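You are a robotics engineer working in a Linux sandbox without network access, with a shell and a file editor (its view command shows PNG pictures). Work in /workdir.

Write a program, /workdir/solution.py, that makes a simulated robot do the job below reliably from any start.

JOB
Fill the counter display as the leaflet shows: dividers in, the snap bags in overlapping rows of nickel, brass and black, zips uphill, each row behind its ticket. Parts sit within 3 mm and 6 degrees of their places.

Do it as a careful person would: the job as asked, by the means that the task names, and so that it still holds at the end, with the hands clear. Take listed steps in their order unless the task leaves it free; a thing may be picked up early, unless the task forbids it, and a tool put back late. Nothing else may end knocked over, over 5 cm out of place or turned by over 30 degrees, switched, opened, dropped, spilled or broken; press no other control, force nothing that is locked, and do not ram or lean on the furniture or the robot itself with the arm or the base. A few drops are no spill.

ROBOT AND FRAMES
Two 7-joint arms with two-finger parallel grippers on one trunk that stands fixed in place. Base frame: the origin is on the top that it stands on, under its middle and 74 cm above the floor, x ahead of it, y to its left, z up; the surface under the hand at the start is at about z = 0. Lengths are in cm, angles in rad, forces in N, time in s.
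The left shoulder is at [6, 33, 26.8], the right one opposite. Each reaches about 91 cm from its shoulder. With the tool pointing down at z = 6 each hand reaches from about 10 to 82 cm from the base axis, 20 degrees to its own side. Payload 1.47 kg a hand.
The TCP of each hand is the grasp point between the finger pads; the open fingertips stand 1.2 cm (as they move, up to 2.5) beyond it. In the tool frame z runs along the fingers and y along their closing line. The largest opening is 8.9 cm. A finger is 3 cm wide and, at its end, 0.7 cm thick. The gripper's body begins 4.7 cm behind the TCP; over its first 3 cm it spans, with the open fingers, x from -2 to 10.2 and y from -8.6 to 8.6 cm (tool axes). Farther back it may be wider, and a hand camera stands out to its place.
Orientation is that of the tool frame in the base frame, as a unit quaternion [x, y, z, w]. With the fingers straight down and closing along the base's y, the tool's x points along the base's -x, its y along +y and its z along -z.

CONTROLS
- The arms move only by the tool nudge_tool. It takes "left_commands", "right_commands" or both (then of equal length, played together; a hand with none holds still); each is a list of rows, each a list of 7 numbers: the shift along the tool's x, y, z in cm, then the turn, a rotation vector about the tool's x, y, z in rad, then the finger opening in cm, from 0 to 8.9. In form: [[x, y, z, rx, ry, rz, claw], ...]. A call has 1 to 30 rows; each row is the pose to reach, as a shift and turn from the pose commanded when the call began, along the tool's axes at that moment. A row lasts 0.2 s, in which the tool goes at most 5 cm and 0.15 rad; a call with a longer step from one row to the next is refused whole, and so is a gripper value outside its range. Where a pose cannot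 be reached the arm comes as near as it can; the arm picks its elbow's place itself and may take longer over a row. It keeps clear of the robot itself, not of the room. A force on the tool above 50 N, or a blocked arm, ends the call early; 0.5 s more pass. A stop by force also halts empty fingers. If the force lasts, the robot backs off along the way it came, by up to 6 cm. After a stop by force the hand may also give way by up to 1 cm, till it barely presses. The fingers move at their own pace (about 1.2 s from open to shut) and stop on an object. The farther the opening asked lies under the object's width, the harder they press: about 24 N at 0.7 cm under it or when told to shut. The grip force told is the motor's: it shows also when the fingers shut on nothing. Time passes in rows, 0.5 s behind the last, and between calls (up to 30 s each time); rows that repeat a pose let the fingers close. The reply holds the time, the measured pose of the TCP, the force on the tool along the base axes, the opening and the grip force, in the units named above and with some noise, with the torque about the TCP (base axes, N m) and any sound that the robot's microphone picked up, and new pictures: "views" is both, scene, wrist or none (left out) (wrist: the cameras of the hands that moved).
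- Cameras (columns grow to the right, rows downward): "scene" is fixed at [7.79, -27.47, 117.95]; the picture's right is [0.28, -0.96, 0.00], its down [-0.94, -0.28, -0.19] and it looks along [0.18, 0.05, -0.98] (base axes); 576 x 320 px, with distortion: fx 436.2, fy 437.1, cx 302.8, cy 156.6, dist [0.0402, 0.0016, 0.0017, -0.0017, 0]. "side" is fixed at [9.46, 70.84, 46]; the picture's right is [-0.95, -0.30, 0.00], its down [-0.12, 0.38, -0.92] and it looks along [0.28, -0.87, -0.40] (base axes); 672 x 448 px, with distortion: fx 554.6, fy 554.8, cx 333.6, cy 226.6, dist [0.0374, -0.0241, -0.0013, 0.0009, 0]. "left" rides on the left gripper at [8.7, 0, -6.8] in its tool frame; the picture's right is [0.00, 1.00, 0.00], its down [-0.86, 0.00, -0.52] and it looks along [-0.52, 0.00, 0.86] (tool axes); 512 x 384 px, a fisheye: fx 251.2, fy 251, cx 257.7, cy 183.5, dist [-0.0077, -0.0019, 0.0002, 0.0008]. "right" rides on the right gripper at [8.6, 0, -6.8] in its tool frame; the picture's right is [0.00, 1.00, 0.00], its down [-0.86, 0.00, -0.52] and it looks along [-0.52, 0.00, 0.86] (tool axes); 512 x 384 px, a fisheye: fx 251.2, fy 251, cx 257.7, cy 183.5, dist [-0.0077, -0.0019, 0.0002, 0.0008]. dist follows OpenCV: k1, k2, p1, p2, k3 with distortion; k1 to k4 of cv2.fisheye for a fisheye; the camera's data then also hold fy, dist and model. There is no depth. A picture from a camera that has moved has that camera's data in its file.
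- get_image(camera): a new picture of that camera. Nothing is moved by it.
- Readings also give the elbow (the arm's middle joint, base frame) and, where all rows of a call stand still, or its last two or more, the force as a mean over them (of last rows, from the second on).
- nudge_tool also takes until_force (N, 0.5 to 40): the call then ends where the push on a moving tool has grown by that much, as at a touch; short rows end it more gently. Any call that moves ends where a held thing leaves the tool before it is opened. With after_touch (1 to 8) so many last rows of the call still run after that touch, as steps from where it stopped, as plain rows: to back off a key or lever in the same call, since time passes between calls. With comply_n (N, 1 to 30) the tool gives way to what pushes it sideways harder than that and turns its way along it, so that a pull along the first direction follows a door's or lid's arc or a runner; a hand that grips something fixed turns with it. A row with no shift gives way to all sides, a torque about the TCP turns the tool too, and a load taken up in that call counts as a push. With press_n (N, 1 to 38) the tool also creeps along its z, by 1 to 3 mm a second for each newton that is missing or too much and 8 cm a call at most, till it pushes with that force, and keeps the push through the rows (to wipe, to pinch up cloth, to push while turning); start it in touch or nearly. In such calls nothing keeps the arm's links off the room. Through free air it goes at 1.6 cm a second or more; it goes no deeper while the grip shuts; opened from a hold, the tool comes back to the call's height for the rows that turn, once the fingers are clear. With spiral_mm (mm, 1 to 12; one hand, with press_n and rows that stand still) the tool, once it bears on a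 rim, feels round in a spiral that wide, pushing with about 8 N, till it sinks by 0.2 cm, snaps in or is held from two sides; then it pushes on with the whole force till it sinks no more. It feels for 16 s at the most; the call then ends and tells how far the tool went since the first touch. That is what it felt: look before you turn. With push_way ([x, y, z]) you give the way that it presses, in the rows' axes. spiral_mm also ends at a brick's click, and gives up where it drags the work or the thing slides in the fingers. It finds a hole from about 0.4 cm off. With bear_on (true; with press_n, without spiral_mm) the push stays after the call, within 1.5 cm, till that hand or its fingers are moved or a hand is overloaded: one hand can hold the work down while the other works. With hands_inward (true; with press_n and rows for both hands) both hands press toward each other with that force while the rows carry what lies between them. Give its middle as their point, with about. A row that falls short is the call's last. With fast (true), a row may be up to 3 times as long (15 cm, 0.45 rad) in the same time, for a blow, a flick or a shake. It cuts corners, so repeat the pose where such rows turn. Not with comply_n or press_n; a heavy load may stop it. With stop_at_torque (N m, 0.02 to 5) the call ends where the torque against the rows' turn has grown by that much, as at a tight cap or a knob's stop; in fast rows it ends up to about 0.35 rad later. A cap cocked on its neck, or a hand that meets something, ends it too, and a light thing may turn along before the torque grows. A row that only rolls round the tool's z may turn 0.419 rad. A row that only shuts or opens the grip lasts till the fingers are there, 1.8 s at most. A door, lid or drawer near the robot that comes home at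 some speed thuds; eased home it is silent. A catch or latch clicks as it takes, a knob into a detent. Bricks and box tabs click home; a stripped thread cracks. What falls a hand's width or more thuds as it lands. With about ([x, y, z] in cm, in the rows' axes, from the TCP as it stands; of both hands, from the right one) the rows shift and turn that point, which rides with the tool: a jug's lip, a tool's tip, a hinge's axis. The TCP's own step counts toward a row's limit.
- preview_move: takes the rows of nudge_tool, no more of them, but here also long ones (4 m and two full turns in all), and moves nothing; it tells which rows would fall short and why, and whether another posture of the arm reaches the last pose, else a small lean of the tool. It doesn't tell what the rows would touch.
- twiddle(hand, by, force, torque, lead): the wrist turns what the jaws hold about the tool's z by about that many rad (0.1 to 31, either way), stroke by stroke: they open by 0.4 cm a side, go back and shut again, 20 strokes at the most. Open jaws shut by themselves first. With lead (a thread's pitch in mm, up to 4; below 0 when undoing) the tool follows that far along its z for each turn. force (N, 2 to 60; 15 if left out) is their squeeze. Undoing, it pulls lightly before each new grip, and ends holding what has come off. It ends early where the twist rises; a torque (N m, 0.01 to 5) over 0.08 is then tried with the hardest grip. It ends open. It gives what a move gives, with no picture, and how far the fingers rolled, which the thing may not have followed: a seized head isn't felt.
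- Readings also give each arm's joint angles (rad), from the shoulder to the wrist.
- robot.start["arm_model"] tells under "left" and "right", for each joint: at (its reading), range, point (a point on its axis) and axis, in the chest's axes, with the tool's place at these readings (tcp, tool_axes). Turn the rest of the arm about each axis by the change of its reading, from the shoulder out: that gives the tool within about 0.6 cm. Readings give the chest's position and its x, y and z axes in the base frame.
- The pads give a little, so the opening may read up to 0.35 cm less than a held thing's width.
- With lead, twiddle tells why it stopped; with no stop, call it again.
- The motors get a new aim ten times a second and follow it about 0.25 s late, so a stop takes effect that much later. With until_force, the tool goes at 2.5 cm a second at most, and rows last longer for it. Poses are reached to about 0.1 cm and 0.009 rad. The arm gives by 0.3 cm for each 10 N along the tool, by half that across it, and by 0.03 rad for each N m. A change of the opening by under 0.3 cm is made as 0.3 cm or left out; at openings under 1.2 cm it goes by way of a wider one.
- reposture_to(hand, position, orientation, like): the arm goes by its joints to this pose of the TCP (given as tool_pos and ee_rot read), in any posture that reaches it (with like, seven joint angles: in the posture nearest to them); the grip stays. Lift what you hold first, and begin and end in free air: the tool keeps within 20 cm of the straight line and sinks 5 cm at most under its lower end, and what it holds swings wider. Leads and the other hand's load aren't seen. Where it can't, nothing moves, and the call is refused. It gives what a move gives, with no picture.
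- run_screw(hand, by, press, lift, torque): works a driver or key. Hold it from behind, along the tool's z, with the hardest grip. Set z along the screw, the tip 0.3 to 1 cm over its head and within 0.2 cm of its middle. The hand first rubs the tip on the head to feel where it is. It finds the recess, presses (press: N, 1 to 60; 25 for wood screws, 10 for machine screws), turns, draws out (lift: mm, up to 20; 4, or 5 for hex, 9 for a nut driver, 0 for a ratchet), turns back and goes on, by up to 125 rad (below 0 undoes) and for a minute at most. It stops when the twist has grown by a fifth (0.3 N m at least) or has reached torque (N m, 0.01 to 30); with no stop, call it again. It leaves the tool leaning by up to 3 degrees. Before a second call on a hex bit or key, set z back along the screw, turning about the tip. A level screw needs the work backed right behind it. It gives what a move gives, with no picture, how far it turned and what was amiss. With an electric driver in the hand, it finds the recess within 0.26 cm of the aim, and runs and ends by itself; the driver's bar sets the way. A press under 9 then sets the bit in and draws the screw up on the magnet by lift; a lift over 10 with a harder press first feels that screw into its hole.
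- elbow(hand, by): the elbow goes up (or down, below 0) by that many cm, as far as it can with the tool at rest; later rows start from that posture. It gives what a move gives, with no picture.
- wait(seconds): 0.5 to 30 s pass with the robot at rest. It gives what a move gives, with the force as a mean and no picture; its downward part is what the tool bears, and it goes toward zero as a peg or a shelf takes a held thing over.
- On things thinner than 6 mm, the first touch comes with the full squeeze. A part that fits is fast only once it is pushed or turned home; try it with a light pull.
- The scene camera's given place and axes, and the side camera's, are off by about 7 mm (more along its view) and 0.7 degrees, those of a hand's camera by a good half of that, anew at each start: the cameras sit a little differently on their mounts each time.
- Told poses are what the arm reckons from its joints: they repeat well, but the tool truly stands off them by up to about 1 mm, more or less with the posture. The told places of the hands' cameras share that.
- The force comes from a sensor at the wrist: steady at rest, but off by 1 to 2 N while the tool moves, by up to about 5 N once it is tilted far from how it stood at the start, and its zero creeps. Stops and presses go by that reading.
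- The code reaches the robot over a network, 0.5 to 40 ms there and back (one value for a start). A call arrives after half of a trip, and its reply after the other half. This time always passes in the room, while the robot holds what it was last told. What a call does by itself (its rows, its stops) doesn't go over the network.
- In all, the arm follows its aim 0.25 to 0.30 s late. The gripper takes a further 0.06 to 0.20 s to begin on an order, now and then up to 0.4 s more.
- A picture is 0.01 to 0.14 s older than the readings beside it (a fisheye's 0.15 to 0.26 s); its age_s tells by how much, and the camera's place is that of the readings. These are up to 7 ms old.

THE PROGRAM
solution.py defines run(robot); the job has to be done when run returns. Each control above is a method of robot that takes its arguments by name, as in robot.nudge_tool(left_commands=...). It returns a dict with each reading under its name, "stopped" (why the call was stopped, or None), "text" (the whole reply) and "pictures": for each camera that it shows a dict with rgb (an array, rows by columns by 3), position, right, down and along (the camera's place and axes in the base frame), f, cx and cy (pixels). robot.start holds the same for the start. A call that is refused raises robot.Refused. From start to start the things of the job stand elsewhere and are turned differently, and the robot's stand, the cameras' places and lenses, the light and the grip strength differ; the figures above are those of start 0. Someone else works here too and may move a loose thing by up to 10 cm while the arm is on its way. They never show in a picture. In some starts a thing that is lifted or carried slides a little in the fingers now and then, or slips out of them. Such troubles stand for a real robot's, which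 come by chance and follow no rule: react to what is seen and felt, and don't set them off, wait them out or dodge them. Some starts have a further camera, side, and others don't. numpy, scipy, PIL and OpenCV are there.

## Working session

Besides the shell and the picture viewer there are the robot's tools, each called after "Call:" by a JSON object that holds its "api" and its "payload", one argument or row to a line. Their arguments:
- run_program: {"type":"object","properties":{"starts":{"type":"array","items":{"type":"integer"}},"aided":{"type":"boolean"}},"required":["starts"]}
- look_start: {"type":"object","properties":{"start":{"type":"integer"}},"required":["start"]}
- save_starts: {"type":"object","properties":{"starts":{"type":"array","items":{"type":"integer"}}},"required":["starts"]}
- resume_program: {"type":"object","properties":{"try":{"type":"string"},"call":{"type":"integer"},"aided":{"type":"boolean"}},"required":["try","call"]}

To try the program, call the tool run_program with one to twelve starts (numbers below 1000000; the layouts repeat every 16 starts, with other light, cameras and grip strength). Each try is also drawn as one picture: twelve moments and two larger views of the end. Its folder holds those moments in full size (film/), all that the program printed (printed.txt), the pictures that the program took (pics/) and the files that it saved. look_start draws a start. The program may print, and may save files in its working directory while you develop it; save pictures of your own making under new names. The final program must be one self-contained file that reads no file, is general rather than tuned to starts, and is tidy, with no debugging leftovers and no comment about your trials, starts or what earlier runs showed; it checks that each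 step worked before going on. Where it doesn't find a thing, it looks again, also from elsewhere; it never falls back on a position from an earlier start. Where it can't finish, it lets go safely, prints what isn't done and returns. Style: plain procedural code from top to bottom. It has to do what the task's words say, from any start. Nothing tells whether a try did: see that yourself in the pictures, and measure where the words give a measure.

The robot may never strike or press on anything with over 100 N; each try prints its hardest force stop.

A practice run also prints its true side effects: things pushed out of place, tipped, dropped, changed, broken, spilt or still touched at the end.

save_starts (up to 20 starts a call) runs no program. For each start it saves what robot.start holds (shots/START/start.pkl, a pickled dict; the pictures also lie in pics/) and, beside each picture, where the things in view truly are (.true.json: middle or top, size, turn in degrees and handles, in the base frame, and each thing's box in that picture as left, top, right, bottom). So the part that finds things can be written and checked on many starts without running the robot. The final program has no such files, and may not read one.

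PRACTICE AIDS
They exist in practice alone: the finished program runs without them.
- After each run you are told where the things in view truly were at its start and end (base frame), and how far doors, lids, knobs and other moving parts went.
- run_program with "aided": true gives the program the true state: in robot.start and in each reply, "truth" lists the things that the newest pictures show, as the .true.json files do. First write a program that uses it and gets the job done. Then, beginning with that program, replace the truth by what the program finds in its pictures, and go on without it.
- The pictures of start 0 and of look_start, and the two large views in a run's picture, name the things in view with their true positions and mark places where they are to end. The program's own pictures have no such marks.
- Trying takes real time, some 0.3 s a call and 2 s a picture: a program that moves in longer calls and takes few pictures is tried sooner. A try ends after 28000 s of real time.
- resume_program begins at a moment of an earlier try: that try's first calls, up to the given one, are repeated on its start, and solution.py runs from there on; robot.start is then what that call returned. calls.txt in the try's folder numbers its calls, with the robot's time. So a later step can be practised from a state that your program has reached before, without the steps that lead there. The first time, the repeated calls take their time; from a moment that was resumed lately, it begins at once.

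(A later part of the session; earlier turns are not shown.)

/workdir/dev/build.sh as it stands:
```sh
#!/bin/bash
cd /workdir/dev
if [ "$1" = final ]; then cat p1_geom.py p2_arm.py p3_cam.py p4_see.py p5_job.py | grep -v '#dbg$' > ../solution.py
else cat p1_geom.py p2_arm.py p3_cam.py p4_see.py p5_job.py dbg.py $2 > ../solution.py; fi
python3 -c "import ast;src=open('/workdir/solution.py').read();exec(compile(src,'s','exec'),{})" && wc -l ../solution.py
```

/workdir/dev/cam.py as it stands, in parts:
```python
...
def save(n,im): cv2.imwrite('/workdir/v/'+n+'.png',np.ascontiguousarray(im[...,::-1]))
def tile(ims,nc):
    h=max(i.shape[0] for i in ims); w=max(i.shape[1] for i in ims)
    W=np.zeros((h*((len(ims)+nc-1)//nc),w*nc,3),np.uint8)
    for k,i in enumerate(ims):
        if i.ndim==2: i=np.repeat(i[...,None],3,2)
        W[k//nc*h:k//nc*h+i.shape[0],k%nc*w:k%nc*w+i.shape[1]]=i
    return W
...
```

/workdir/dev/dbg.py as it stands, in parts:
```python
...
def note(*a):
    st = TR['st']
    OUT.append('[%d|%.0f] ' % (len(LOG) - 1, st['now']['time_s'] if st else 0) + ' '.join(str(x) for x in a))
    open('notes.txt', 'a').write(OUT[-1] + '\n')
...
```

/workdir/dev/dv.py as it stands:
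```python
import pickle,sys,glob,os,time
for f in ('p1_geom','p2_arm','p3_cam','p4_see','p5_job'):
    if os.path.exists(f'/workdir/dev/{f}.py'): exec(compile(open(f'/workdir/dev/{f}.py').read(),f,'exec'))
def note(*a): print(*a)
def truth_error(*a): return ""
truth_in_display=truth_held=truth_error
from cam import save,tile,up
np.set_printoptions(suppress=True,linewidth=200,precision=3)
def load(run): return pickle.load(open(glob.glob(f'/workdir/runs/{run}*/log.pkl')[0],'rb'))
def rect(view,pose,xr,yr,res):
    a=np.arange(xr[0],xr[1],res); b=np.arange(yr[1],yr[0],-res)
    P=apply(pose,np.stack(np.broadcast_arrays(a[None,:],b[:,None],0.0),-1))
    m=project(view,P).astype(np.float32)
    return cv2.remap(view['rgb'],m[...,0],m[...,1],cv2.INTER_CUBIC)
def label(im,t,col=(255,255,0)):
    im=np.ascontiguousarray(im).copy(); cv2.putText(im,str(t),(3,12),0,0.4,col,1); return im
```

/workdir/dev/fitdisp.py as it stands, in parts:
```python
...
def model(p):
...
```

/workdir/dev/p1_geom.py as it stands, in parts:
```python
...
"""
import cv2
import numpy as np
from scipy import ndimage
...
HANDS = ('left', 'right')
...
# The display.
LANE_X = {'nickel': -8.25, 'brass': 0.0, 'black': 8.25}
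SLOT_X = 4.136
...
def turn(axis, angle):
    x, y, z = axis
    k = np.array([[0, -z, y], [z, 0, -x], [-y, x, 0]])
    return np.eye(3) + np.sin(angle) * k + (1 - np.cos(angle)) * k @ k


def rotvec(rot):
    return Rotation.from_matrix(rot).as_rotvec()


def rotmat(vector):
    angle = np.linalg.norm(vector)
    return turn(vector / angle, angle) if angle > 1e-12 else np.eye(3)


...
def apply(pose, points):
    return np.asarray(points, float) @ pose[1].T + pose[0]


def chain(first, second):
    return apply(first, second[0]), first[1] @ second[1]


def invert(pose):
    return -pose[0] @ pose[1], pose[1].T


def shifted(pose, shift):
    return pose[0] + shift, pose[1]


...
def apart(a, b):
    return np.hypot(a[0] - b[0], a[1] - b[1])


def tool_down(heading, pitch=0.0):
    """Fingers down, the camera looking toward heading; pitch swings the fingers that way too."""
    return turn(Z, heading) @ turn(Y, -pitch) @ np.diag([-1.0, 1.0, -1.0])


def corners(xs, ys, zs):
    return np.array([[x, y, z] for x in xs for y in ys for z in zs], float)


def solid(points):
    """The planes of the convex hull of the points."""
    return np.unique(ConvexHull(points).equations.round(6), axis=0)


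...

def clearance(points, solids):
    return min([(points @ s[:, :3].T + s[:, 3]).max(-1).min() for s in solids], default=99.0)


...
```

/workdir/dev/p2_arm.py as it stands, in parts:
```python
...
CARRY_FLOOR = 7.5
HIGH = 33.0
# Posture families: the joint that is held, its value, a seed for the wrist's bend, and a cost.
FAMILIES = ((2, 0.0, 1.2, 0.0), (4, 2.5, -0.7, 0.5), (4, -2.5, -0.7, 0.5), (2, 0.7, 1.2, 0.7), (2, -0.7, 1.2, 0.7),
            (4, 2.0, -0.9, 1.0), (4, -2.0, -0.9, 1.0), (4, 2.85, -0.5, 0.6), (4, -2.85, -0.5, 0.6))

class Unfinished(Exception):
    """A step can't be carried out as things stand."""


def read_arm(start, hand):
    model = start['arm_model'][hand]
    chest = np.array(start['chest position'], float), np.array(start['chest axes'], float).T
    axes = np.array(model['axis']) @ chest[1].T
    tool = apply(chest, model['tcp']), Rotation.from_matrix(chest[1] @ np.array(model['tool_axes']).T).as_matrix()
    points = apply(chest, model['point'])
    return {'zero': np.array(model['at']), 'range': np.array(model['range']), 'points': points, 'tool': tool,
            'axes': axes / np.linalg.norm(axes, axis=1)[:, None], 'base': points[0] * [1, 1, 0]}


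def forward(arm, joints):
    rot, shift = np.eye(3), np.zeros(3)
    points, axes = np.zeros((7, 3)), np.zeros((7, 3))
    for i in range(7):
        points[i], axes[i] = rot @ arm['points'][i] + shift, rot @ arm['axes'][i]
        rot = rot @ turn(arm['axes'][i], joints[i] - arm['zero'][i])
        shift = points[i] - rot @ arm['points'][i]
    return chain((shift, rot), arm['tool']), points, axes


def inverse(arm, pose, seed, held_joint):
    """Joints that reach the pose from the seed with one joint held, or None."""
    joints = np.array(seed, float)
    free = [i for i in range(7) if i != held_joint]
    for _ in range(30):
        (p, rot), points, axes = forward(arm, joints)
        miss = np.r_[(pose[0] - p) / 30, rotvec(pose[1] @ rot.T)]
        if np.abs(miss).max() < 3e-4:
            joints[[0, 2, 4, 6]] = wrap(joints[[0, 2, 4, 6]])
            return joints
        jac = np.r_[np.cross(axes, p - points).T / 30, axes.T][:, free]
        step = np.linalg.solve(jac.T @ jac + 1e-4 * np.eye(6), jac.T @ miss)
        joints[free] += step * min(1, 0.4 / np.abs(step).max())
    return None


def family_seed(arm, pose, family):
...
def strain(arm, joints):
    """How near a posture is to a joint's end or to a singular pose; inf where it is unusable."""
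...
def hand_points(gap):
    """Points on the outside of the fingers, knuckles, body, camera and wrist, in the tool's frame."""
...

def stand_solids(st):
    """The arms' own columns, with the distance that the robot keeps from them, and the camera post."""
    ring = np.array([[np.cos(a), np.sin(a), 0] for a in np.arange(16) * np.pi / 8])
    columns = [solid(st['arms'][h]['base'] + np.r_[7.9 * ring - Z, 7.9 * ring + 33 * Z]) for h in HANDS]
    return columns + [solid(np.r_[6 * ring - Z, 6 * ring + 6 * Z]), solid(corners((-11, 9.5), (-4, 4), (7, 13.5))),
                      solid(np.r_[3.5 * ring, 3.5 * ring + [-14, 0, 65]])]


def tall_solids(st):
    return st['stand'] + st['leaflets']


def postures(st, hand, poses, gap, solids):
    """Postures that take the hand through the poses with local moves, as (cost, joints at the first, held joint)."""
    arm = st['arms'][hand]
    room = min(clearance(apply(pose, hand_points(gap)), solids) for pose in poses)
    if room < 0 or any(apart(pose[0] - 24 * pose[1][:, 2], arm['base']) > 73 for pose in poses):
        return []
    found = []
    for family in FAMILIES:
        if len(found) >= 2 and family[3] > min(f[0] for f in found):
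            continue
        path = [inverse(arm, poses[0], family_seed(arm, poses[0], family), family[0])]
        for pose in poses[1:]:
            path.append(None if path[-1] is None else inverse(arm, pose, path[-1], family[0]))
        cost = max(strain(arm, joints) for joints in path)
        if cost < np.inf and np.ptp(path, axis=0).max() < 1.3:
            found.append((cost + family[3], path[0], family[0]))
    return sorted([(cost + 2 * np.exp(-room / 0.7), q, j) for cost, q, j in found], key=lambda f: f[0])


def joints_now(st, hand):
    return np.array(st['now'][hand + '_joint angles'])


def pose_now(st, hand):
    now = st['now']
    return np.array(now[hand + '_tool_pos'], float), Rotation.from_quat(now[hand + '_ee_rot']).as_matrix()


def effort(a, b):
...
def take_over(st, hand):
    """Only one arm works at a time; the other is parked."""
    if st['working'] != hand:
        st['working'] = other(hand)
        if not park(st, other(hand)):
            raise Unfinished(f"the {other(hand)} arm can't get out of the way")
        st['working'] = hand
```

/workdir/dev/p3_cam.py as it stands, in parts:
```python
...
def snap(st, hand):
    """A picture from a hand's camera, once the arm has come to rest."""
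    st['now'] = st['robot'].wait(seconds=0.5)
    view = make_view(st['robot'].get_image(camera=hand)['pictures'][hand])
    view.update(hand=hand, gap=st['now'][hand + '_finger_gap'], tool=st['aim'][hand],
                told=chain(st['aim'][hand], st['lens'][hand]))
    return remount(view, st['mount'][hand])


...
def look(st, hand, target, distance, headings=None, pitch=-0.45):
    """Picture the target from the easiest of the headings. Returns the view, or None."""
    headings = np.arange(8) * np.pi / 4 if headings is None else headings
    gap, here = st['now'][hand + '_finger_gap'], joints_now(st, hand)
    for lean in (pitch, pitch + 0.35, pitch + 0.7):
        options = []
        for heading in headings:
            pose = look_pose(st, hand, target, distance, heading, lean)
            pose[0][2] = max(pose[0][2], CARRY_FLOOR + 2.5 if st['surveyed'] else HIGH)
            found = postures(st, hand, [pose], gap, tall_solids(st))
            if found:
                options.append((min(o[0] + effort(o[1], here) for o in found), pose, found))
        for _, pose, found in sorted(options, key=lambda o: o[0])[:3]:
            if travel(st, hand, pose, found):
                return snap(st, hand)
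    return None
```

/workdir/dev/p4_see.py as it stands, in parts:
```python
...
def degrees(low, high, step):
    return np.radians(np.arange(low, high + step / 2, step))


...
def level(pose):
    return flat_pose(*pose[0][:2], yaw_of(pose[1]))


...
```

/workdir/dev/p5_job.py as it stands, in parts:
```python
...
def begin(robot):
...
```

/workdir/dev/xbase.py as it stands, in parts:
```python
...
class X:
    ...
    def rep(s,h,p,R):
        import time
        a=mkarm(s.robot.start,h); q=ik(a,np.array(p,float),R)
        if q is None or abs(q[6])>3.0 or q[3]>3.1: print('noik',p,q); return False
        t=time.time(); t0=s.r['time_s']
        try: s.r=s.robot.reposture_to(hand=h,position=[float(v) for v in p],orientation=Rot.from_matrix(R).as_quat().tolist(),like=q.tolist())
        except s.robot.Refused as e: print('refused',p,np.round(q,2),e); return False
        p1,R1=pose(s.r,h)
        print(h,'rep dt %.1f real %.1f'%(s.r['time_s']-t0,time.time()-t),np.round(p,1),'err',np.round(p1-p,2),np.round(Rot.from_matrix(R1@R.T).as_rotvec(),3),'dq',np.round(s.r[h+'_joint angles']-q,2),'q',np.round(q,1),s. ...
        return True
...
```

View /workdir/runs/012_start1/film.png

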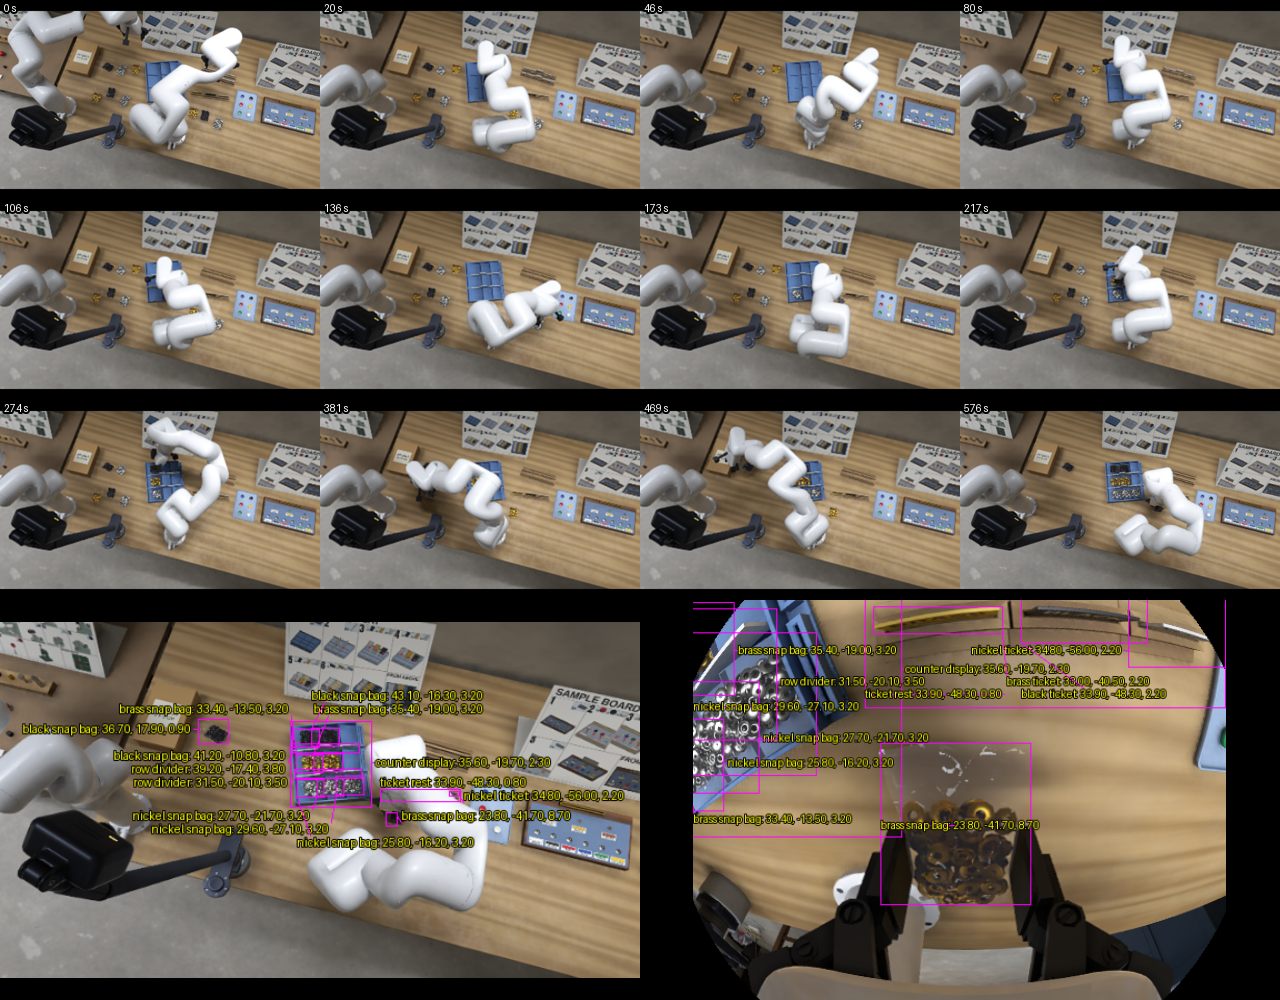

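```bash
cd /workdir/dev; cat > a8.py <<'E'
exec(open('dv.py').read())
L=load('012_start1')
ims=[]
for i in (35,36,42,43):
    v=L[i]['view']; D=level(L[i]['display'])
    T=chain(invert(D),v['tool']); print(i,T[0],T[1][:,2],T[1][:,0],v['gap'])
    for t in L[i]['truth']:
        if t['name']=='row divider' or ('bag' in t['name'] and t['centre'][2]>2): print('   ',t['name'],apply(invert(D),t['centre']),t['tilt'],t['yaw'],t['foot_top_z'],t['size'])
    ims.append(label(v['rgb'],i))
save('a8',tile(ims,2))
E
python3 a8.py
```

```text
35 [ 0.001  5.053 11.884] [-0.     0.378 -0.926] [0.    0.926 0.378] 4.8
    nickel snap bag [-8.242  6.398  3.2  ] 23 19.0 [0.7, 5.7] [5.1, 8.8, 1.7]
    brass snap bag [ 0.017  6.702 10.7  ] 21 19.0 [8.3, 13.2] [5.1, 8.8, 1.7]
    row divider [4.02  0.862 2.9  ] 0 20.0 [0.6, 5.2] [0.3, 20.0, 4.6]
    row divider [-4.14   0.842  2.9  ] 0 20.0 [0.6, 5.2] [0.3, 20.0, 4.6]
36 [-0.017  5.004 12.884] [-0.002  0.373 -0.928] [-0.001  0.928  0.373] 5.39
    nickel snap bag [-8.173  6.502  3.2  ] 23 19.0 [0.7, 5.7] [5.1, 8.8, 1.7]
    brass snap bag [0.019 6.582 3.2  ] 21 19.0 [0.8, 5.6] [5.1, 8.8, 1.7]
    row divider [4.065 0.914 2.9  ] 0 20.0 [0.6, 5.2] [0.3, 20.0, 4.6]
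    row divider [-4.189  0.961  3.9  ] 4 19.0 [0.9, 6.8] [0.3, 20.0, 4.6]
42 [ 8.253  5.024 11.935] [-0.001  0.374 -0.927] [-0.    -0.927 -0.374] 4.8
    nickel snap bag [-8.176  6.553  3.2  ] 23 19.0 [0.7, 5.7] [5.1, 8.8, 1.7]
    brass snap bag [0.017 6.646 3.2  ] 21 19.0 [0.8, 5.6] [5.1, 8.8, 1.7]
    black snap bag [ 8.276  6.928 10.9  ] 22 20.0 [8.4, 13.3] [5.1, 8.8, 1.7]
    row divider [4.072 0.984 2.9  ] 0 20.0 [0.6, 5.2] [0.3, 20.0, 4.6]
    row divider [-4.182  1.019  3.9  ] 4 19.0 [0.9, 6.8] [0.3, 20.0, 4.6]
43 [ 8.246  5.081 12.935] [-0.004  0.377 -0.926] [-0.003 -0.926 -0.377] 5.39
    nickel snap bag [-8.161  6.506  3.2  ] 23 20.0 [0.7, 5.7] [5.1, 8.8, 1.7]
    brass snap bag [0.032 6.592 3.2  ] 21 20.0 [0.8, 5.6] [5.1, 8.8, 1.7]
    black snap bag [8.286 6.551 3.2  ] 22 20.0 [0.8, 5.6] [5.1, 8.8, 1.7]
    row divider [4.115 1.022 3.8  ] 5 19.0 [0.6, 7.0] [0.3, 20.0, 4.6]
    row divider [-4.078  0.935  3.8  ] 4 20.0 [0.9, 6.8] [0.3, 20.0, 4.6]
```

View /workdir/v/a8.png

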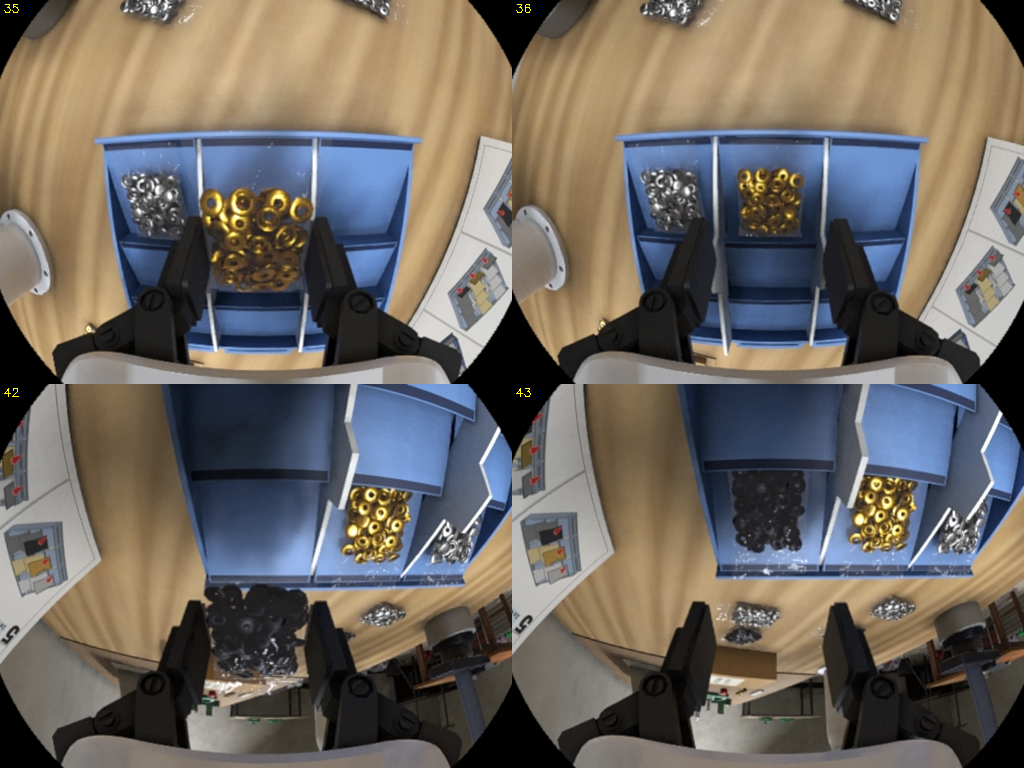

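```bash
cd /workdir/dev; cat > a9.py <<'E'
exec(open('dv.py').read())
import re
S=pickle.load(open('../runs/012_start1/st.pkl','rb'))
A=S['arms']['right']
cases=[]
for f in glob.glob('../runs/01[12]*/notes.txt'):
    for l in open(f):
        if 'REFUSED' in l:
            a=[np.array(x.split(),float) for x in re.findall(r'\[([-\d\. ]+)\]',l)]
            cases.append((a[0],a[1]))
def seg(p,a,b):
    t=np.clip((p-a)@(b-a)/((b-a)@(b-a)),0,1); return np.linalg.norm(p-a-t[...,None]*(b-a),axis=-1)
for a,b in cases:
    rows=[]
    P=[forward(A,a+(b-a)*t) for t in np.linspace(0,1,21)]
    line=np.linspace(P[0][0][0],P[-1][0][0],30)
    for T,pts,ax in P:
        h=apply(T,hand_points(5))
        rows.append([seg(h,A['base'],pts[0]).min(),seg(h,pts[0],pts[2]).min(),seg(pts[4][None],pts[0],pts[2]).min(),seg(pts[6][None],A['base'],pts[0]).min(),-np.linalg.norm(line-T[0],axis=1).min(),T[0][2]-min(line[0,2],line[-1,2]),h[:,2].min()])
    rows=np.array(rows); print(a,b); print('     min',rows.min(0),'at',rows.argmin(0), 'end',P[-1][0][0])
E
python3 a9.py
```

```text
[-0.34 -0.78  0.    3.01 -0.03  1.11 -0.14] [-0.18 -0.41  1.08  2.82  2.27 -0.23 -1.37]
     min [12.6   12.593 17.808 20.492 -7.121  0.     8.259] at [20 20  0  0 13  0  0] end [ 35.864 -23.037  12.021]
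[ 0.36 -1.15 -0.26  3.06 -0.5   1.23  0.71] [ 1.74  0.49 -1.61  2.22 -2.5  -0.84  2.86]
     min [ 14.603  14.603  16.322  18.819 -10.296  -2.397   9.138] at [ 0  0  0  0  8 17 17] end [ 39.163 -19.222  14.895]
[ 1.39 -0.88 -0.35  2.92 -1.    0.81  2.01] [ 1.99  0.24 -1.98  2.16 -2.85 -0.9   2.96]
     min [ 21.007  21.007  20.487  26.475 -12.982  -5.274  11.933] at [ 0  0  0  0 11 15 15] end [ 39.638 -27.256  20.976]
[-0.39 -0.62  0.27  3.03 -0.49  0.33 -1.93] [-0.78 -0.58  1.06  2.62 -2.5  -0.93 -1.78]
     min [ 15.28   16.065  17.213  21.668 -16.702  -0.253   9.612] at [20 16  0 20 10 19 18] end [ 23.699 -20.305  12.744]
[-0.68 -0.41  0.01  2.87 -0.56  0.9   2.24] [-0.34 -0.65 -0.29  3.1   1.89 -0.37  0.62]
     min [  7.731   7.724  15.139  18.34  -14.127  -0.773   6.424] at [20 20 20 20 10  2  2] end [ 18.569 -56.023  10.164]
[ 0.03 -0.5   0.01  2.9  -0.36  1.09  2.55] [ 1.47  0.1   0.    1.95 -0.51  1.11  1.71]
     min [ 14.642  17.228  21.081  23.558 -14.137   0.      7.355] at [ 0  0  0  0 11  0  0] end [20.18  16.172 23.818]
[ 0.9  -0.61 -1.02  2.74  2.45 -0.88 -2.69] [ 1.19 -1.21 -0.55  3.11  2.06 -1.23 -2.01]
     min [ 7.751  7.751 14.844 13.378 -1.613  0.     8.232] at [20 20 20 20  9  0  0] end [ 25.805 -38.628  15.079]
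[ 0.9  -0.61 -1.02  2.74  2.45 -0.88 -2.69] [-0.83  0.74  1.4   2.08  2.49 -1.35  1.18]
     min [ 14.279  14.905  25.779  19.102 -10.592   0.      8.232] at [0 0 0 0 7 0 0] end [ 34.931 -28.859  15.14 ]
```

```bash
cd /workdir/dev; cat > e9.py <<'E'
def run(robot):
    st = begin(robot); st['surveyed']=True; TR['st']=st
    hand='right'; A=st['arms'][hand]
    take_over(st,hand)
    def rp(q,like=True):
        T=forward(A,q)[0]
        try:
            k=dict(like=list(map(float,q))) if like else {}
            st['now']=robot.reposture_to(hand=hand,position=T[0].tolist(),orientation=Rotation.from_matrix(T[1]).as_quat().tolist(),**k)
        except robot.Refused as e:
            return 'R'
        st['aim'][hand]=T
        d=np.abs(joints_now(st,hand)-q).max()
        return 'ok%.2f'%d + ('STOP' if st['now']['stopped'] else '')
    def walk(b,n):
        a=joints_now(st,hand); return [rp(a+(b-a)*k/n) for k in range(1,n+1)]
    cases=[([-0.34,-0.78,0,3.01,-0.03,1.11,-0.14],[-0.18,-0.41,1.08,2.82,2.27,-0.23,-1.37]),
           ([0.36,-1.15,-0.26,3.06,-0.5,1.23,0.71],[1.74,0.49,-1.61,2.22,-2.5,-0.84,2.86]),
           ([-0.39,-0.62,0.27,3.03,-0.49,0.33,-1.93],[-0.78,-0.58,1.06,2.62,-2.5,-0.93,-1.78]),
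           ([0.03,-0.5,0.01,2.9,-0.36,1.09,2.55],[1.47,0.1,0,1.95,-0.51,1.11,1.71]),
           ([0.9,-0.61,-1.02,2.74,2.45,-0.88,-2.69],[-0.83,0.74,1.4,2.08,2.49,-1.35,1.18])]
    home=np.array([0,-0.3,0,2.3,0,1.1,0.])
    for a,b in cases:
        a,b=np.array(a),np.array(b)
        print('home',rp(home) if rp(home)=='R' and 0 else '', np.abs(joints_now(st,hand)-home).max())
        if np.abs(joints_now(st,hand)-home).max()>0.1: print(' walk home',walk(home,5))
        r=rp(a); print('to a',r, walk(a,5) if r=='R' else '')
        t=st['now']['time_s']
        r=rp(b); print(' a->b',r,st['now']['time_s']-t)
        if r=='R':
            print(' steps',walk(b,6),st['now']['time_s']-t)
            print(' back',rp(a))
E
./build.sh dev e9.py
```

```text
1293 ../solution.py
```

Call:
{"api": "run_program", "payload": {
  "starts": [1],
  "aided": true
}}

```text
start 1: the program ran to its end; ended at 62 s after 24 calls; force stops 0; side effects: none; picture: runs/013_start1/film.png
truly, at the start (base frame, cm): counter display middle [35.8, -19.7, 2.3], turned 19.0 degrees; nickel snap bag middle [19.0, 0.8, 0.9], turned -96.0 degrees; nickel snap bag middle [37.6, 8.6, 0.9], turned -88.0 degrees; nickel snap bag middle [18.9, -56.4, 0.9], turned -98.0 degrees; brass snap bag middle [16.8, 17.5, 0.9], turned -92.0 degrees; brass snap bag middle [40.4, 0.0, 0.9], turned -85.0 degrees; brass snap bag middle [22.0, -40.8, 0.9], turned -88.0 degrees; black snap bag middle [21.9, 10.2, 0.9], turned -87.0 degrees; black snap bag middle [36.7, 17.9, 0.9], turned -17.0 degrees; black snap bag middle [21.9, -47.7, 0.9], turned -91.0 degrees; row divider middle [45.9, -50.6, 2.7], turned -3.0 degrees; row divider middle [49.5, -50.8, 2.7], turned -3.0 degrees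; nickel ticket middle [34.8, -56.0, 2.2], turned -84.0 degrees; brass ticket middle [33.0, -40.5, 2.2], turned -84.0 degrees; black ticket middle [33.9, -48.3, 2.2], turned -84.0 degrees; counter display leaflet middle [66.0, -19.9, 13.3], turned -86.0 degrees
truly, at the end (base frame, cm): counter display middle [35.8, -19.7, 2.3], turned 19.0 degrees; nickel snap bag middle [19.0, 0.8, 0.9], turned -96.0 degrees; nickel snap bag middle [37.6, 8.6, 0.9], turned -88.0 degrees; nickel snap bag middle [18.9, -56.4, 0.9], turned -98.0 degrees; brass snap bag middle [16.8, 17.5, 0.9], turned -92.0 degrees; brass snap bag middle [40.4, 0.0, 0.9], turned -85.0 degrees; brass snap bag middle [22.0, -40.8, 0.9], turned -88.0 degrees; black snap bag middle [21.9, 10.2, 0.9], turned -87.0 degrees; black snap bag middle [36.7, 17.9, 0.9], turned -17.0 degrees; black snap bag middle [21.9, -47.7, 0.9], turned -91.0 degrees; row divider middle [45.9, -50.6, 2.7], turned -3.0 degrees; row divider middle [49.5, -50.8, 2.7], turned -3.0 degrees; nickel ticket middle [34.8, -56.0, 2.2], turned -84.0 degrees; brass ticket middle [33.0, -40.5, 2.2], turned -84.0 degrees; black ticket middle [33.9, -48.3, 2.2], turned -84.0 degrees; ticket rest middle [33.9, -48.3, 0.8], turned -84.0 degrees
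home  0.012
to a ok0.01 
 a->b ok0.05 3.4000000000000004
home  0.012
to a ok0.02 
 a->b ok0.08 3.3999999999999986
home  0.006999999999999895
to a ok0.02 
 a->b ok0.04 2.8999999999999986
home  0.01
to a ok0.04 
 a->b R 0.0
 steps ['ok0.02', 'ok0.02', 'ok0.04', 'ok0.06', 'ok0.20', 'R'] 6.5
 back ok0.03
home  0.005
to a ok0.03 
 a->b ok0.04 5.100000000000001
```

```bash
cd /workdir/dev; cat > a10.py <<'E'
exec(open('dv.py').read())
import re
S=pickle.load(open('../runs/012_start1/st.pkl','rb'))
A=S['arms']['right']
def tilt(a,b):
    P=[forward(A,a+(b-a)*t)[0] for t in np.linspace(0,1,21)]
    return np.degrees(max(np.arccos(-T[1][2,2]) for T in P)), min(T[0][2] for T in P)
for run,pairs in (('012_start1',(9,17,26,34,41,46,54,59,64)),('012_start9',(9,15,21,26)),('012_start4',(9,15,21))):
    L=load(run); calls=open(f'../runs/{run}/calls.txt').read().split('\n')
    for i in pairs:
        a,b=L[i]['joints'],L[i+1]['joints']
        c=[l.split()[-1][:3] for l in calls if l and L[i]['t']<float(l.split()[1])<L[i+1]['t']-0.5]
        print(run,i,a,b,'tilt %.0f low %.1f'%tilt(a,b),c)
for f in glob.glob('../runs/01[12]*/notes.txt'):
    for l in open(f):
        if 'REFUSED' in l:
            a=[np.array(x.split(),float) for x in re.findall(r'\[([-\d\. ]+)\]',l)]
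            print(l[:9],'tilt %.0f low %.1f'%tilt(a[0],a[1]))
E
python3 a10.py
```

```text
012_start1 9 [-0.464  0.014  0.049  2.302 -0.003  0.826 -1.922] [ 0.428 -0.192  0.009  2.55   0.002  0.784 -1.478] tilt 0 low 13.1 ['rep']
012_start1 17 [-0.412  0.119  0.026  2.173 -0.003  0.852 -1.895] [ 0.475 -0.504 -0.003  2.81  -0.012  0.836 -1.433] tilt 1 low 13.1 ['get', 'rep']
012_start1 26 [-1.103 -0.557 -0.002  2.93  -0.003  0.768  2.175] [ 0.368 -0.644  0.023  2.967  0.525  0.862  1.267] tilt 22 low 10.5 ['rep']
012_start1 34 [ 0.719  0.171  0.063  2.215 -0.014  0.757  0.721] [ 0.382 -0.276  0.     2.697  0.557  0.784 -1.932] tilt 22 low 10.5 ['rep']
012_start1 41 [-0.028 -0.452 -0.784  2.751  2.686 -0.777 -0.616] [-0.607  0.934  1.386  1.881  2.484 -0.993 -0.941] tilt 24 low 5.4 ['nud', 'rep', 'rep']
012_start1 46 [ 1.241 -0.162 -0.003  2.611  0.002  0.695  1.391] [ 0.108 -0.607  0.012  2.923  0.468  0.97  -2.086] tilt 22 low 10.5 ['rep']
012_start1 54 [ 1.349  0.307  0.031  2.023 -0.012  0.813 -1.667] [ 0.204 -0.271 -0.007  2.676  0.515  0.859  1.065] tilt 22 low 10.5 ['nud', 'rep']
012_start1 59 [ 1.257  0.131 -0.009  2.267  0.     0.745 -1.965] [ 0.433  0.007 -0.218  2.393  0.524  0.866  1.079] tilt 23 low 10.5 ['get', 'rep', 'rep']
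012_start1 64 [ 0.867  0.302  0.075  2.032 -0.03   0.806 -2.18 ] [-0.086 -0.525 -0.007  2.859  0.412  1.014  0.89 ] tilt 22 low 10.5 ['rep']
012_start9 9 [-0.339 -0.192 -0.016  2.527 -0.003  0.81   1.155] [ 0.538 -0.295  0.017  2.653  0.003  0.784  0.513] tilt 0 low 12.9 ['rep']
012_start9 15 [-0.272 -0.087 -0.044  2.417 -0.01   0.813  1.197] [ 0.305 -0.429  0.01   2.754  0.009  0.815  0.267] tilt 0 low 13.2 ['rep']
012_start9 21 [ 0.681  0.915  0.045  0.998  0.124  1.581 -2.724] [ 0.62  -0.079 -0.035  2.443 -0.016  0.771 -2.588] tilt 22 low 10.9 ['rep']
012_start9 26 [-0.342 -0.784  0.     3.012 -0.031  1.107 -0.136] [ 0.436 -0.316 -0.017  2.749 -0.15   0.534  0.494] tilt 11 low 10.8 ['rep', 'rep']
012_start4 9 [-0.237 -0.086 -0.077  2.416 -0.009  0.808 -2.068] [ 0.469 -0.389  0.005  2.854  0.     0.679 -1.093] tilt 0 low 9.4 ['rep']
012_start4 15 [-0.361 -0.183  0.003  2.519 -0.003  0.81  -2.108] [ 0.003 -1.045  0.693  2.985  0.644  1.166  1.686] tilt 4 low 12.6 ['get', 'rep', 'rep']
012_start4 21 [ 1.03  -0.173  0.047  2.597  0.243  0.822  0.915] [ 0.33  -0.335  0.038  2.698 -0.223  0.857  2.096] tilt 11 low 10.7 ['rep']
[26|165]  tilt 39 low 10.8
[26|167]  tilt 39 low 12.5
[31|203]  tilt 46 low 15.7
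[15|98] R tilt 48 low 12.5
[24|140]  tilt 40 low 9.0
[83|541]  tilt 26 low 10.0
[88|576]  tilt 29 low 10.5
[88|576]  tilt 38 low 10.5
```

```bash
cd /workdir/dev; cp -r /workdir/dev /workdir/dev_bak1
python3 - <<'E'
s=open('p1_geom.py').read()
s=s.replace("""    x, y, z = axis
    k = np.array([[0, -z, y], [z, 0, -x], [-y, x, 0]])
    return""","""    x, y, z = axis
    k, angle = np.array([[0, -z, y], [z, 0, -x], [-y, x, 0]]), np.asarray(angle)[..., None, None]
    return""")
s=s.replace("import cv2\n","import time\n\nimport cv2\n",1)
s=s.replace("{'nickel': -8.25, 'brass': 0.0, 'black': 8.25}","{'nickel': -8.26, 'brass': 0.0, 'black': 8.26}")
s=s.replace('''def clearance(points, solids):
    return min([(points @ s[:, :3].T + s[:, 3]).max(-1).min() for s in solids], default=99.0)
''','''def distances(points, solids):
    """How far a cloud of points, or each of several clouds, keeps from each solid."""
    return [(points @ s[:, :3].T + s[:, 3]).max(-1).min(-1) for s in solids]


def clearance(points, solids):
    return min(distances(np.atleast_2d(points), solids), default=99.0)
''')
open('p1_geom.py','w').write(s)

s=open('p2_arm.py').read()
a=s.index("def forward("); b=s.index("def inverse(")
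s=s[:a]+'''def forward(arm, joints):
    """The tool's pose, and a point and the axis of each joint, for one posture or a row of postures."""
    rot, shift = np.eye(3), np.zeros(3)
    points, axes = np.zeros((2, *joints.shape, 3))
    for i in range(7):
        points[..., i, :], axes[..., i, :] = rot @ arm['points'][i] + shift, rot @ arm['axes'][i]
        rot = rot @ turn(arm['axes'][i], joints[..., i] - arm['zero'][i])
        shift = points[..., i, :] - rot @ arm['points'][i]
    return (rot @ arm['tool'][0] + shift, rot @ arm['tool'][1]), points, axes


'''+s[b:]
a=s.index("def stand_solids(")
s=s[:a]+'''def stand_solids(st):
    """The arms' columns, with the distance that the robot keeps from them, and the camera post."""
    columns = [solid(st['arms'][h]['base'] + np.r_[7.9 * RING - Z, 7.9 * RING + 33 * Z]) for h in HANDS]
    return columns + [solid(np.r_[6 * RING - Z, 6 * RING + 6 * Z]), solid(corners((-11, 9.5), (-4, 4), (7, 13.5))),
                      solid(np.r_[3.5 * RING, 3.5 * RING + [-14, 0, 65]])]


def tall_solids(st):
    return st['stand'] + st['leaflets']


def margins(st, hand, joints, points):
    """For each posture: the hand's height, and how far it and the elbow keep from the upper arms and tall things."""
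    (place, rot), pivots, axes = forward(st['arms'][hand], joints)
    cloud = points @ rot.transpose(0, 2, 1) + place[:, None]
    upper = pivots[:, None, 1] + np.clip((cloud - pivots[:, None, 1]) @ axes[:, 2, :, None], 0, 30) * axes[:, None, 2]
    elbow = pivots[:, None, 3] + 7 * np.r_[np.eye(3), -np.eye(3)]
    return np.stack([cloud[..., 2].min(1), np.linalg.norm(cloud - upper, axis=2).min(1) - 8,
                     *distances(np.concatenate([cloud, elbow], 1), [st['arms'][other(hand)]['parked'], *tall_solids(st)])], 1)


def postures(st, hand, poses, gap):
    """Postures that take the hand through the poses with local moves, as (cost, joints at the first)."""
    arm, points = st['arms'][hand], hand_points(gap)
    if any(clearance(apply(pose, points), tall_solids(st)) < 0 or apart(pose[0] - 24 * pose[1][:, 2], arm['base']) > 73
           for pose in poses):
        return []
    found = []
    for family in FAMILIES:
        if len(found) >= 2 and family[3] > min(f[0] for f in found):
            continue
        path = [inverse(arm, poses[0], family_seed(arm, poses[0], family), family[0])]
        for pose in poses[1:]:
            path.append(None if path[-1] is None else inverse(arm, pose, path[-1], family[0]))
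        cost = max(strain(arm, joints) for joints in path)
        if cost < np.inf and np.ptp(path, axis=0).max() < 1.3:
            room = margins(st, hand, np.array(path), points)[:, 1:].min()
            if room >= 0:
                found.append((cost + family[3] + 2 * np.exp(-room / 0.7), path[0]))
    return sorted(found, key=lambda f: f[0])


def other(hand):
    return HANDS[1 - HANDS.index(hand)]


def joints_now(st, hand):
    return np.array(st['now'][hand + '_joint angles'])


def pose_now(st, hand):
    now = st['now']
    return np.array(now[hand + '_tool_pos'], float), Rotation.from_quat(now[hand + '_ee_rot']).as_matrix()


def gap_now(st, hand):
    return st['now'][hand + '_finger_gap']


def effort(a, b):
    return 0.15 * np.abs(a - b).max(-1) + 0.06 * np.abs(a - b).sum(-1)


def settle(st, hand, reply, aim):
    """Take note of a move's outcome. Returns whether the hand got to its aim; raises Setback if it lost its load."""
    st['now'] = reply
    arrived = not reply['stopped'] and np.linalg.norm(aim[0] - pose_now(st, hand)[0]) < 0.6
    st['aim'][hand] = aim if arrived else pose_now(st, hand)
    if st['load'] and ('left the tool' in (reply['stopped'] or '') or gap_now(st, hand) < st['load']['least gap']):
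        name, st['load'] = st['load']['name'], None
        raise Setback(f'the {name} slipped out of the fingers')
    return arrived


def rows_to(st, hand, pose, step):
    """The first call's rows on the straight way to the pose, and whether they get there."""
    shift, rot = chain(invert(st['aim'][hand]), pose)
    move = np.r_[shift, rotvec(rot)]
    count = int(np.ceil(max(1, np.linalg.norm(shift) / step, np.linalg.norm(move[3:]) / min(0.12, step * 0.15))))
    return [[*map(float, move * k / count), st['gap'][hand]] for k in range(1, min(count, 30) + 1)], count <= 30


def slide(st, hand, pose, step=3.0, **guard):
    """Move the tool straight to the pose. Returns whether it got there without a stop."""
    while True:
        rows, last = rows_to(st, hand, pose, step)
        aim = chain(st['aim'][hand], (np.array(rows[-1][:3]), rotmat(np.array(rows[-1][3:6]))))
        arrived = settle(st, hand, st['robot'].nudge_tool(**{hand + '_commands': rows}, **guard), aim)
        if last or not arrived:
            return arrived


def can_slide(st, hand, pose):
    rows = rows_to(st, hand, pose, 99)[0]
    return 'fall short' not in st['robot'].preview_move(**{hand + '_commands': rows})['text']


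def set_gap(st, hand, gap):
    """Open or shut the fingers. Returns the opening that they reach."""
    if gap != st['gap'][hand]:
        st['gap'][hand] = float(gap)
        st['now'] = st['robot'].nudge_tool(**{hand + '_commands': [[0, 0, 0, 0, 0, 0, float(gap)]]})
    return gap_now(st, hand)


def route(st, hand, goal, points):
    """Postures that lead clear of everything from where the arm is to the goal, or None."""
    start, limits = joints_now(st, hand), st['arms'][hand]['range']
    ends = margins(st, hand, np.array([start, goal]), points).min(0)
    floor = CARRY_FLOOR if st['surveyed'] else HIGH - 5
    least = np.minimum(ends - 0.2, [floor] + [2.0] * (len(ends) - 1))

    def clear(a, b):
        return (margins(st, hand, np.linspace(a, b, 4 + int(9 * np.abs(a - b).max())), points) > least).all()

    if clear(start, goal):
        return [goal]
    stops = []
    for near, far in ((start, goal), (goal, start)):
        detours = st['dice'].normal(size=(70, 7)) * [0.3, 0.3, 0.3, 0.3, 0.3, 0.3, 0.4] - [0, 0, 0, 0.3, 0, 0, 0]
        share, size = st['dice'].uniform([[0], [0.3]], [[0.6], [1.5]], (70, 2, 1)).transpose(1, 0, 2)
        tries = np.clip(near + (far - near) * share ** 2 / 0.6 + detours * size, limits[:, 0] + 0.1, limits[:, 1] - 0.1)
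        stops.append([near] + [q for q in tries if strain(st['arms'][hand], q) < 5 and clear(near, q)])
    pairs = sorted(((a, b) for a in stops[0] for b in stops[1]),
                   key=lambda p: effort(start, p[0]) + effort(*p) + effort(p[1], goal)
                   + 0.25 * ((p[0] is not start) + (p[1] is not goal)))
    for a, b in pairs[1:500]:
        if clear(a, b):
            return [q for q in (a, b) if q is not start and q is not goal] + [goal]
    return None


def swing(st, hand, joints, pose=None):
    """Go by the joints to a posture, in shorter pieces where the robot won't take it whole. Returns whether it did."""
    robot, here = st['robot'], joints_now(st, hand)
    pose = pose or forward(st['arms'][hand], joints)[0]
    try:
        return settle(st, hand, robot.reposture_to(hand=hand, position=pose[0].tolist(), like=joints.tolist(),
                                                   orientation=Rotation.from_matrix(pose[1]).as_quat().tolist()), pose)
    except robot.Refused:
        if np.abs(joints - here).max() < 0.5:
            return can_slide(st, hand, pose) and slide(st, hand, pose)
        return swing(st, hand, (here + joints) / 2) and swing(st, hand, joints, pose)


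def travel(st, hand, pose, options):
    """Take the hand through free air to the pose, in the best of the given postures. Returns whether it got there."""
    take_over(st, hand)
    points = np.vstack([hand_points(gap_now(st, hand)), st['load']['points'] if st['load'] else np.zeros((0, 3))])
    options = sorted(options, key=lambda o: o[0] + effort(o[1], joints_now(st, hand)))
    for _, goal in (options[:3] * 2)[:4]:
        path = route(st, hand, goal, points)
        note('  route', path and len(path), goal) if not path or len(path) > 1 else 0  #dbg
        if path and all(swing(st, hand, joints, pose if joints is goal else None) for joints in path):
            return True
    return False


def rise(st, hand, height):
    here = st['aim'][hand]
    if here[0][2] < height - 0.2:
        slide(st, hand, shifted(here, (height - here[0][2]) * Z))


def park(st, hand):
    """Swing an arm out to its own side, above everything on the table."""
    base = st['arms'][hand]['base']
    side = np.sign(base[1])
    rise(st, hand, 12)
    tries = [(base + [10, 44 * side, HIGH], tool_down(side * heading)) for heading in (0, -1.5, 3, -3)]
    options = [(o[0] + effort(o[1], joints_now(st, hand)), pose, o) for pose in tries
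               for o in postures(st, hand, [pose], 8.9)[:1]]
    return any(travel(st, hand, pose, [o]) for _, pose, o in sorted(options, key=lambda o: o[0]))


def take_over(st, hand):
    """Only one arm works at a time; the other is parked."""
    if st['working'] != hand:
        st['working'] = other(hand)
        if not park(st, other(hand)):
            raise Setback(f"the {other(hand)} arm can't get out of the way")
        st['working'] = hand
'''
s=s.replace('''class Unfinished(Exception):
    """A step can't be carried out as things stand."""''','''class Setback(Exception):
    """A step didn't work out."""''')
s=s.replace('''    points = apply(chest, model['point'])
    return {'zero': np.array(model['at']), 'range': np.array(model['range']), 'points': points, 'tool': tool,
            'axes': axes / np.linalg.norm(axes, axis=1)[:, None], 'base': points[0] * [1, 1, 0]}''','''    points = apply(chest, model['point'])
    base = points[0] * [1, 1, 0]
    return {'zero': np.array(model['at']), 'range': np.array(model['range']), 'points': points, 'tool': tool,
            'axes': axes / np.linalg.norm(axes, axis=1)[:, None], 'base': base,
            'parked': solid(base + np.r_[9 * RING + 22 * Z, 10 * RING + 65 * Z])}''')
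s=s.replace("HIGH = 33.0\n","HIGH = 33.0\nRING = turn(Z, np.arange(16) * np.pi / 8) @ X\n")
open('p2_arm.py','w').write(s)
s=open('p3_cam.py').read()
s=s.replace("    st['now'] = st['robot'].wait(seconds=0.5)\n","    time.sleep(0.4)\n").replace("gap=st['now'][hand + '_finger_gap']","gap=gap_now(st, hand)")
s=s.replace("gap, here = st['now'][hand + '_finger_gap'], joints_now(st, hand)","gap, here = gap_now(st, hand), joints_now(st, hand)").replace("postures(st, hand, [pose], gap, tall_solids(st))","postures(st, hand, [pose], gap)")
open('p3_cam.py','w').write(s)
E
sed -n 1,3p ../v/truth.txt | cut -c1-600; python3 -c "
import json;print(json.load(open('/workdir/shots/0/pics/000_scene.true.json')))" | cut -c1-900; ls ../shots/0 ../shots/0/pics
```

```text
--- 0 L [38.98, -3.86, 33.3] [0.0, 1.0, 0.0, 0.0] R [6.82, -73.05, 34.04] [0.0, 1.0, 0.0, 0.0] chest [-0.01, 0.0, 26.8] scene [  7.79 -27.47 117.95] (320, 576, 3) (384, 512, 3) 251.2 fisheye
    black snap bag [19.7, -47.9, 0.9] [5.1, 8.8, 1.7] -93.0 1 [-0.1, 1.8]
    black snap bag [20.9, 9.1, 0.9] [5.1, 8.8, 1.7] -74.0 1 [-0.1, 1.8]
{'time_s': 0.0, 'things': [{'name': 'counter display', 'centre': [28.5, -19.9, 2.3], 'size': [25.0, 22.7, 4.6], 'yaw': -80.0, 'tilt': 0, 'foot_top_z': [0.0, 4.6], 'box': [245, 110, 347, 201]}, {'name': 'nickel snap bag', 'centre': [22.3, 0.0, 0.9], 'size': [5.1, 8.8, 1.7], 'yaw': -80.0, 'tilt': 1, 'foot_top_z': [-0.1, 1.8], 'box': [208, 143, 232, 176]}, {'name': 'nickel snap bag', 'centre': [38.5, 9.4, 0.9], 'size': [5.1, 8.8, 1.7], 'yaw': -94.0, 'tilt': 1, 'foot_top_z': [-0.1, 1.8], 'box': [192, 84, 216, 113]}, {'name': 'nickel snap bag', 'centre': [15.8, -56.4, 0.9], 'size': [5.1, 8.8, 1.7], 'yaw': -79.0, 'tilt': 1, 'foot_top_z': [-0.1, 1.8], 'box': [405, 227, 425, 257]}, {'name': 'brass snap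 bag', 'centre': [24.5, 18.8, 0.9], 'size': [5.1, 8.8, 1.7], 'yaw': -117.0, 'tilt': 1, 'foot_top_z': [-0.1, 1.8], 'box': [138, 115, 173, 151]}, {'name': 'brass snap bag', 'centre': [37.9, 0.6, 0.9]
../shots/0:
pics
start.pkl

../shots/0/pics:
000_left.json
000_left.png
000_left.true.json
000_right.json
000_right.png
000_right.true.json
000_scene.json
000_scene.png
000_scene.true.json
000_side.json
000_side.png
000_side.true.json
```

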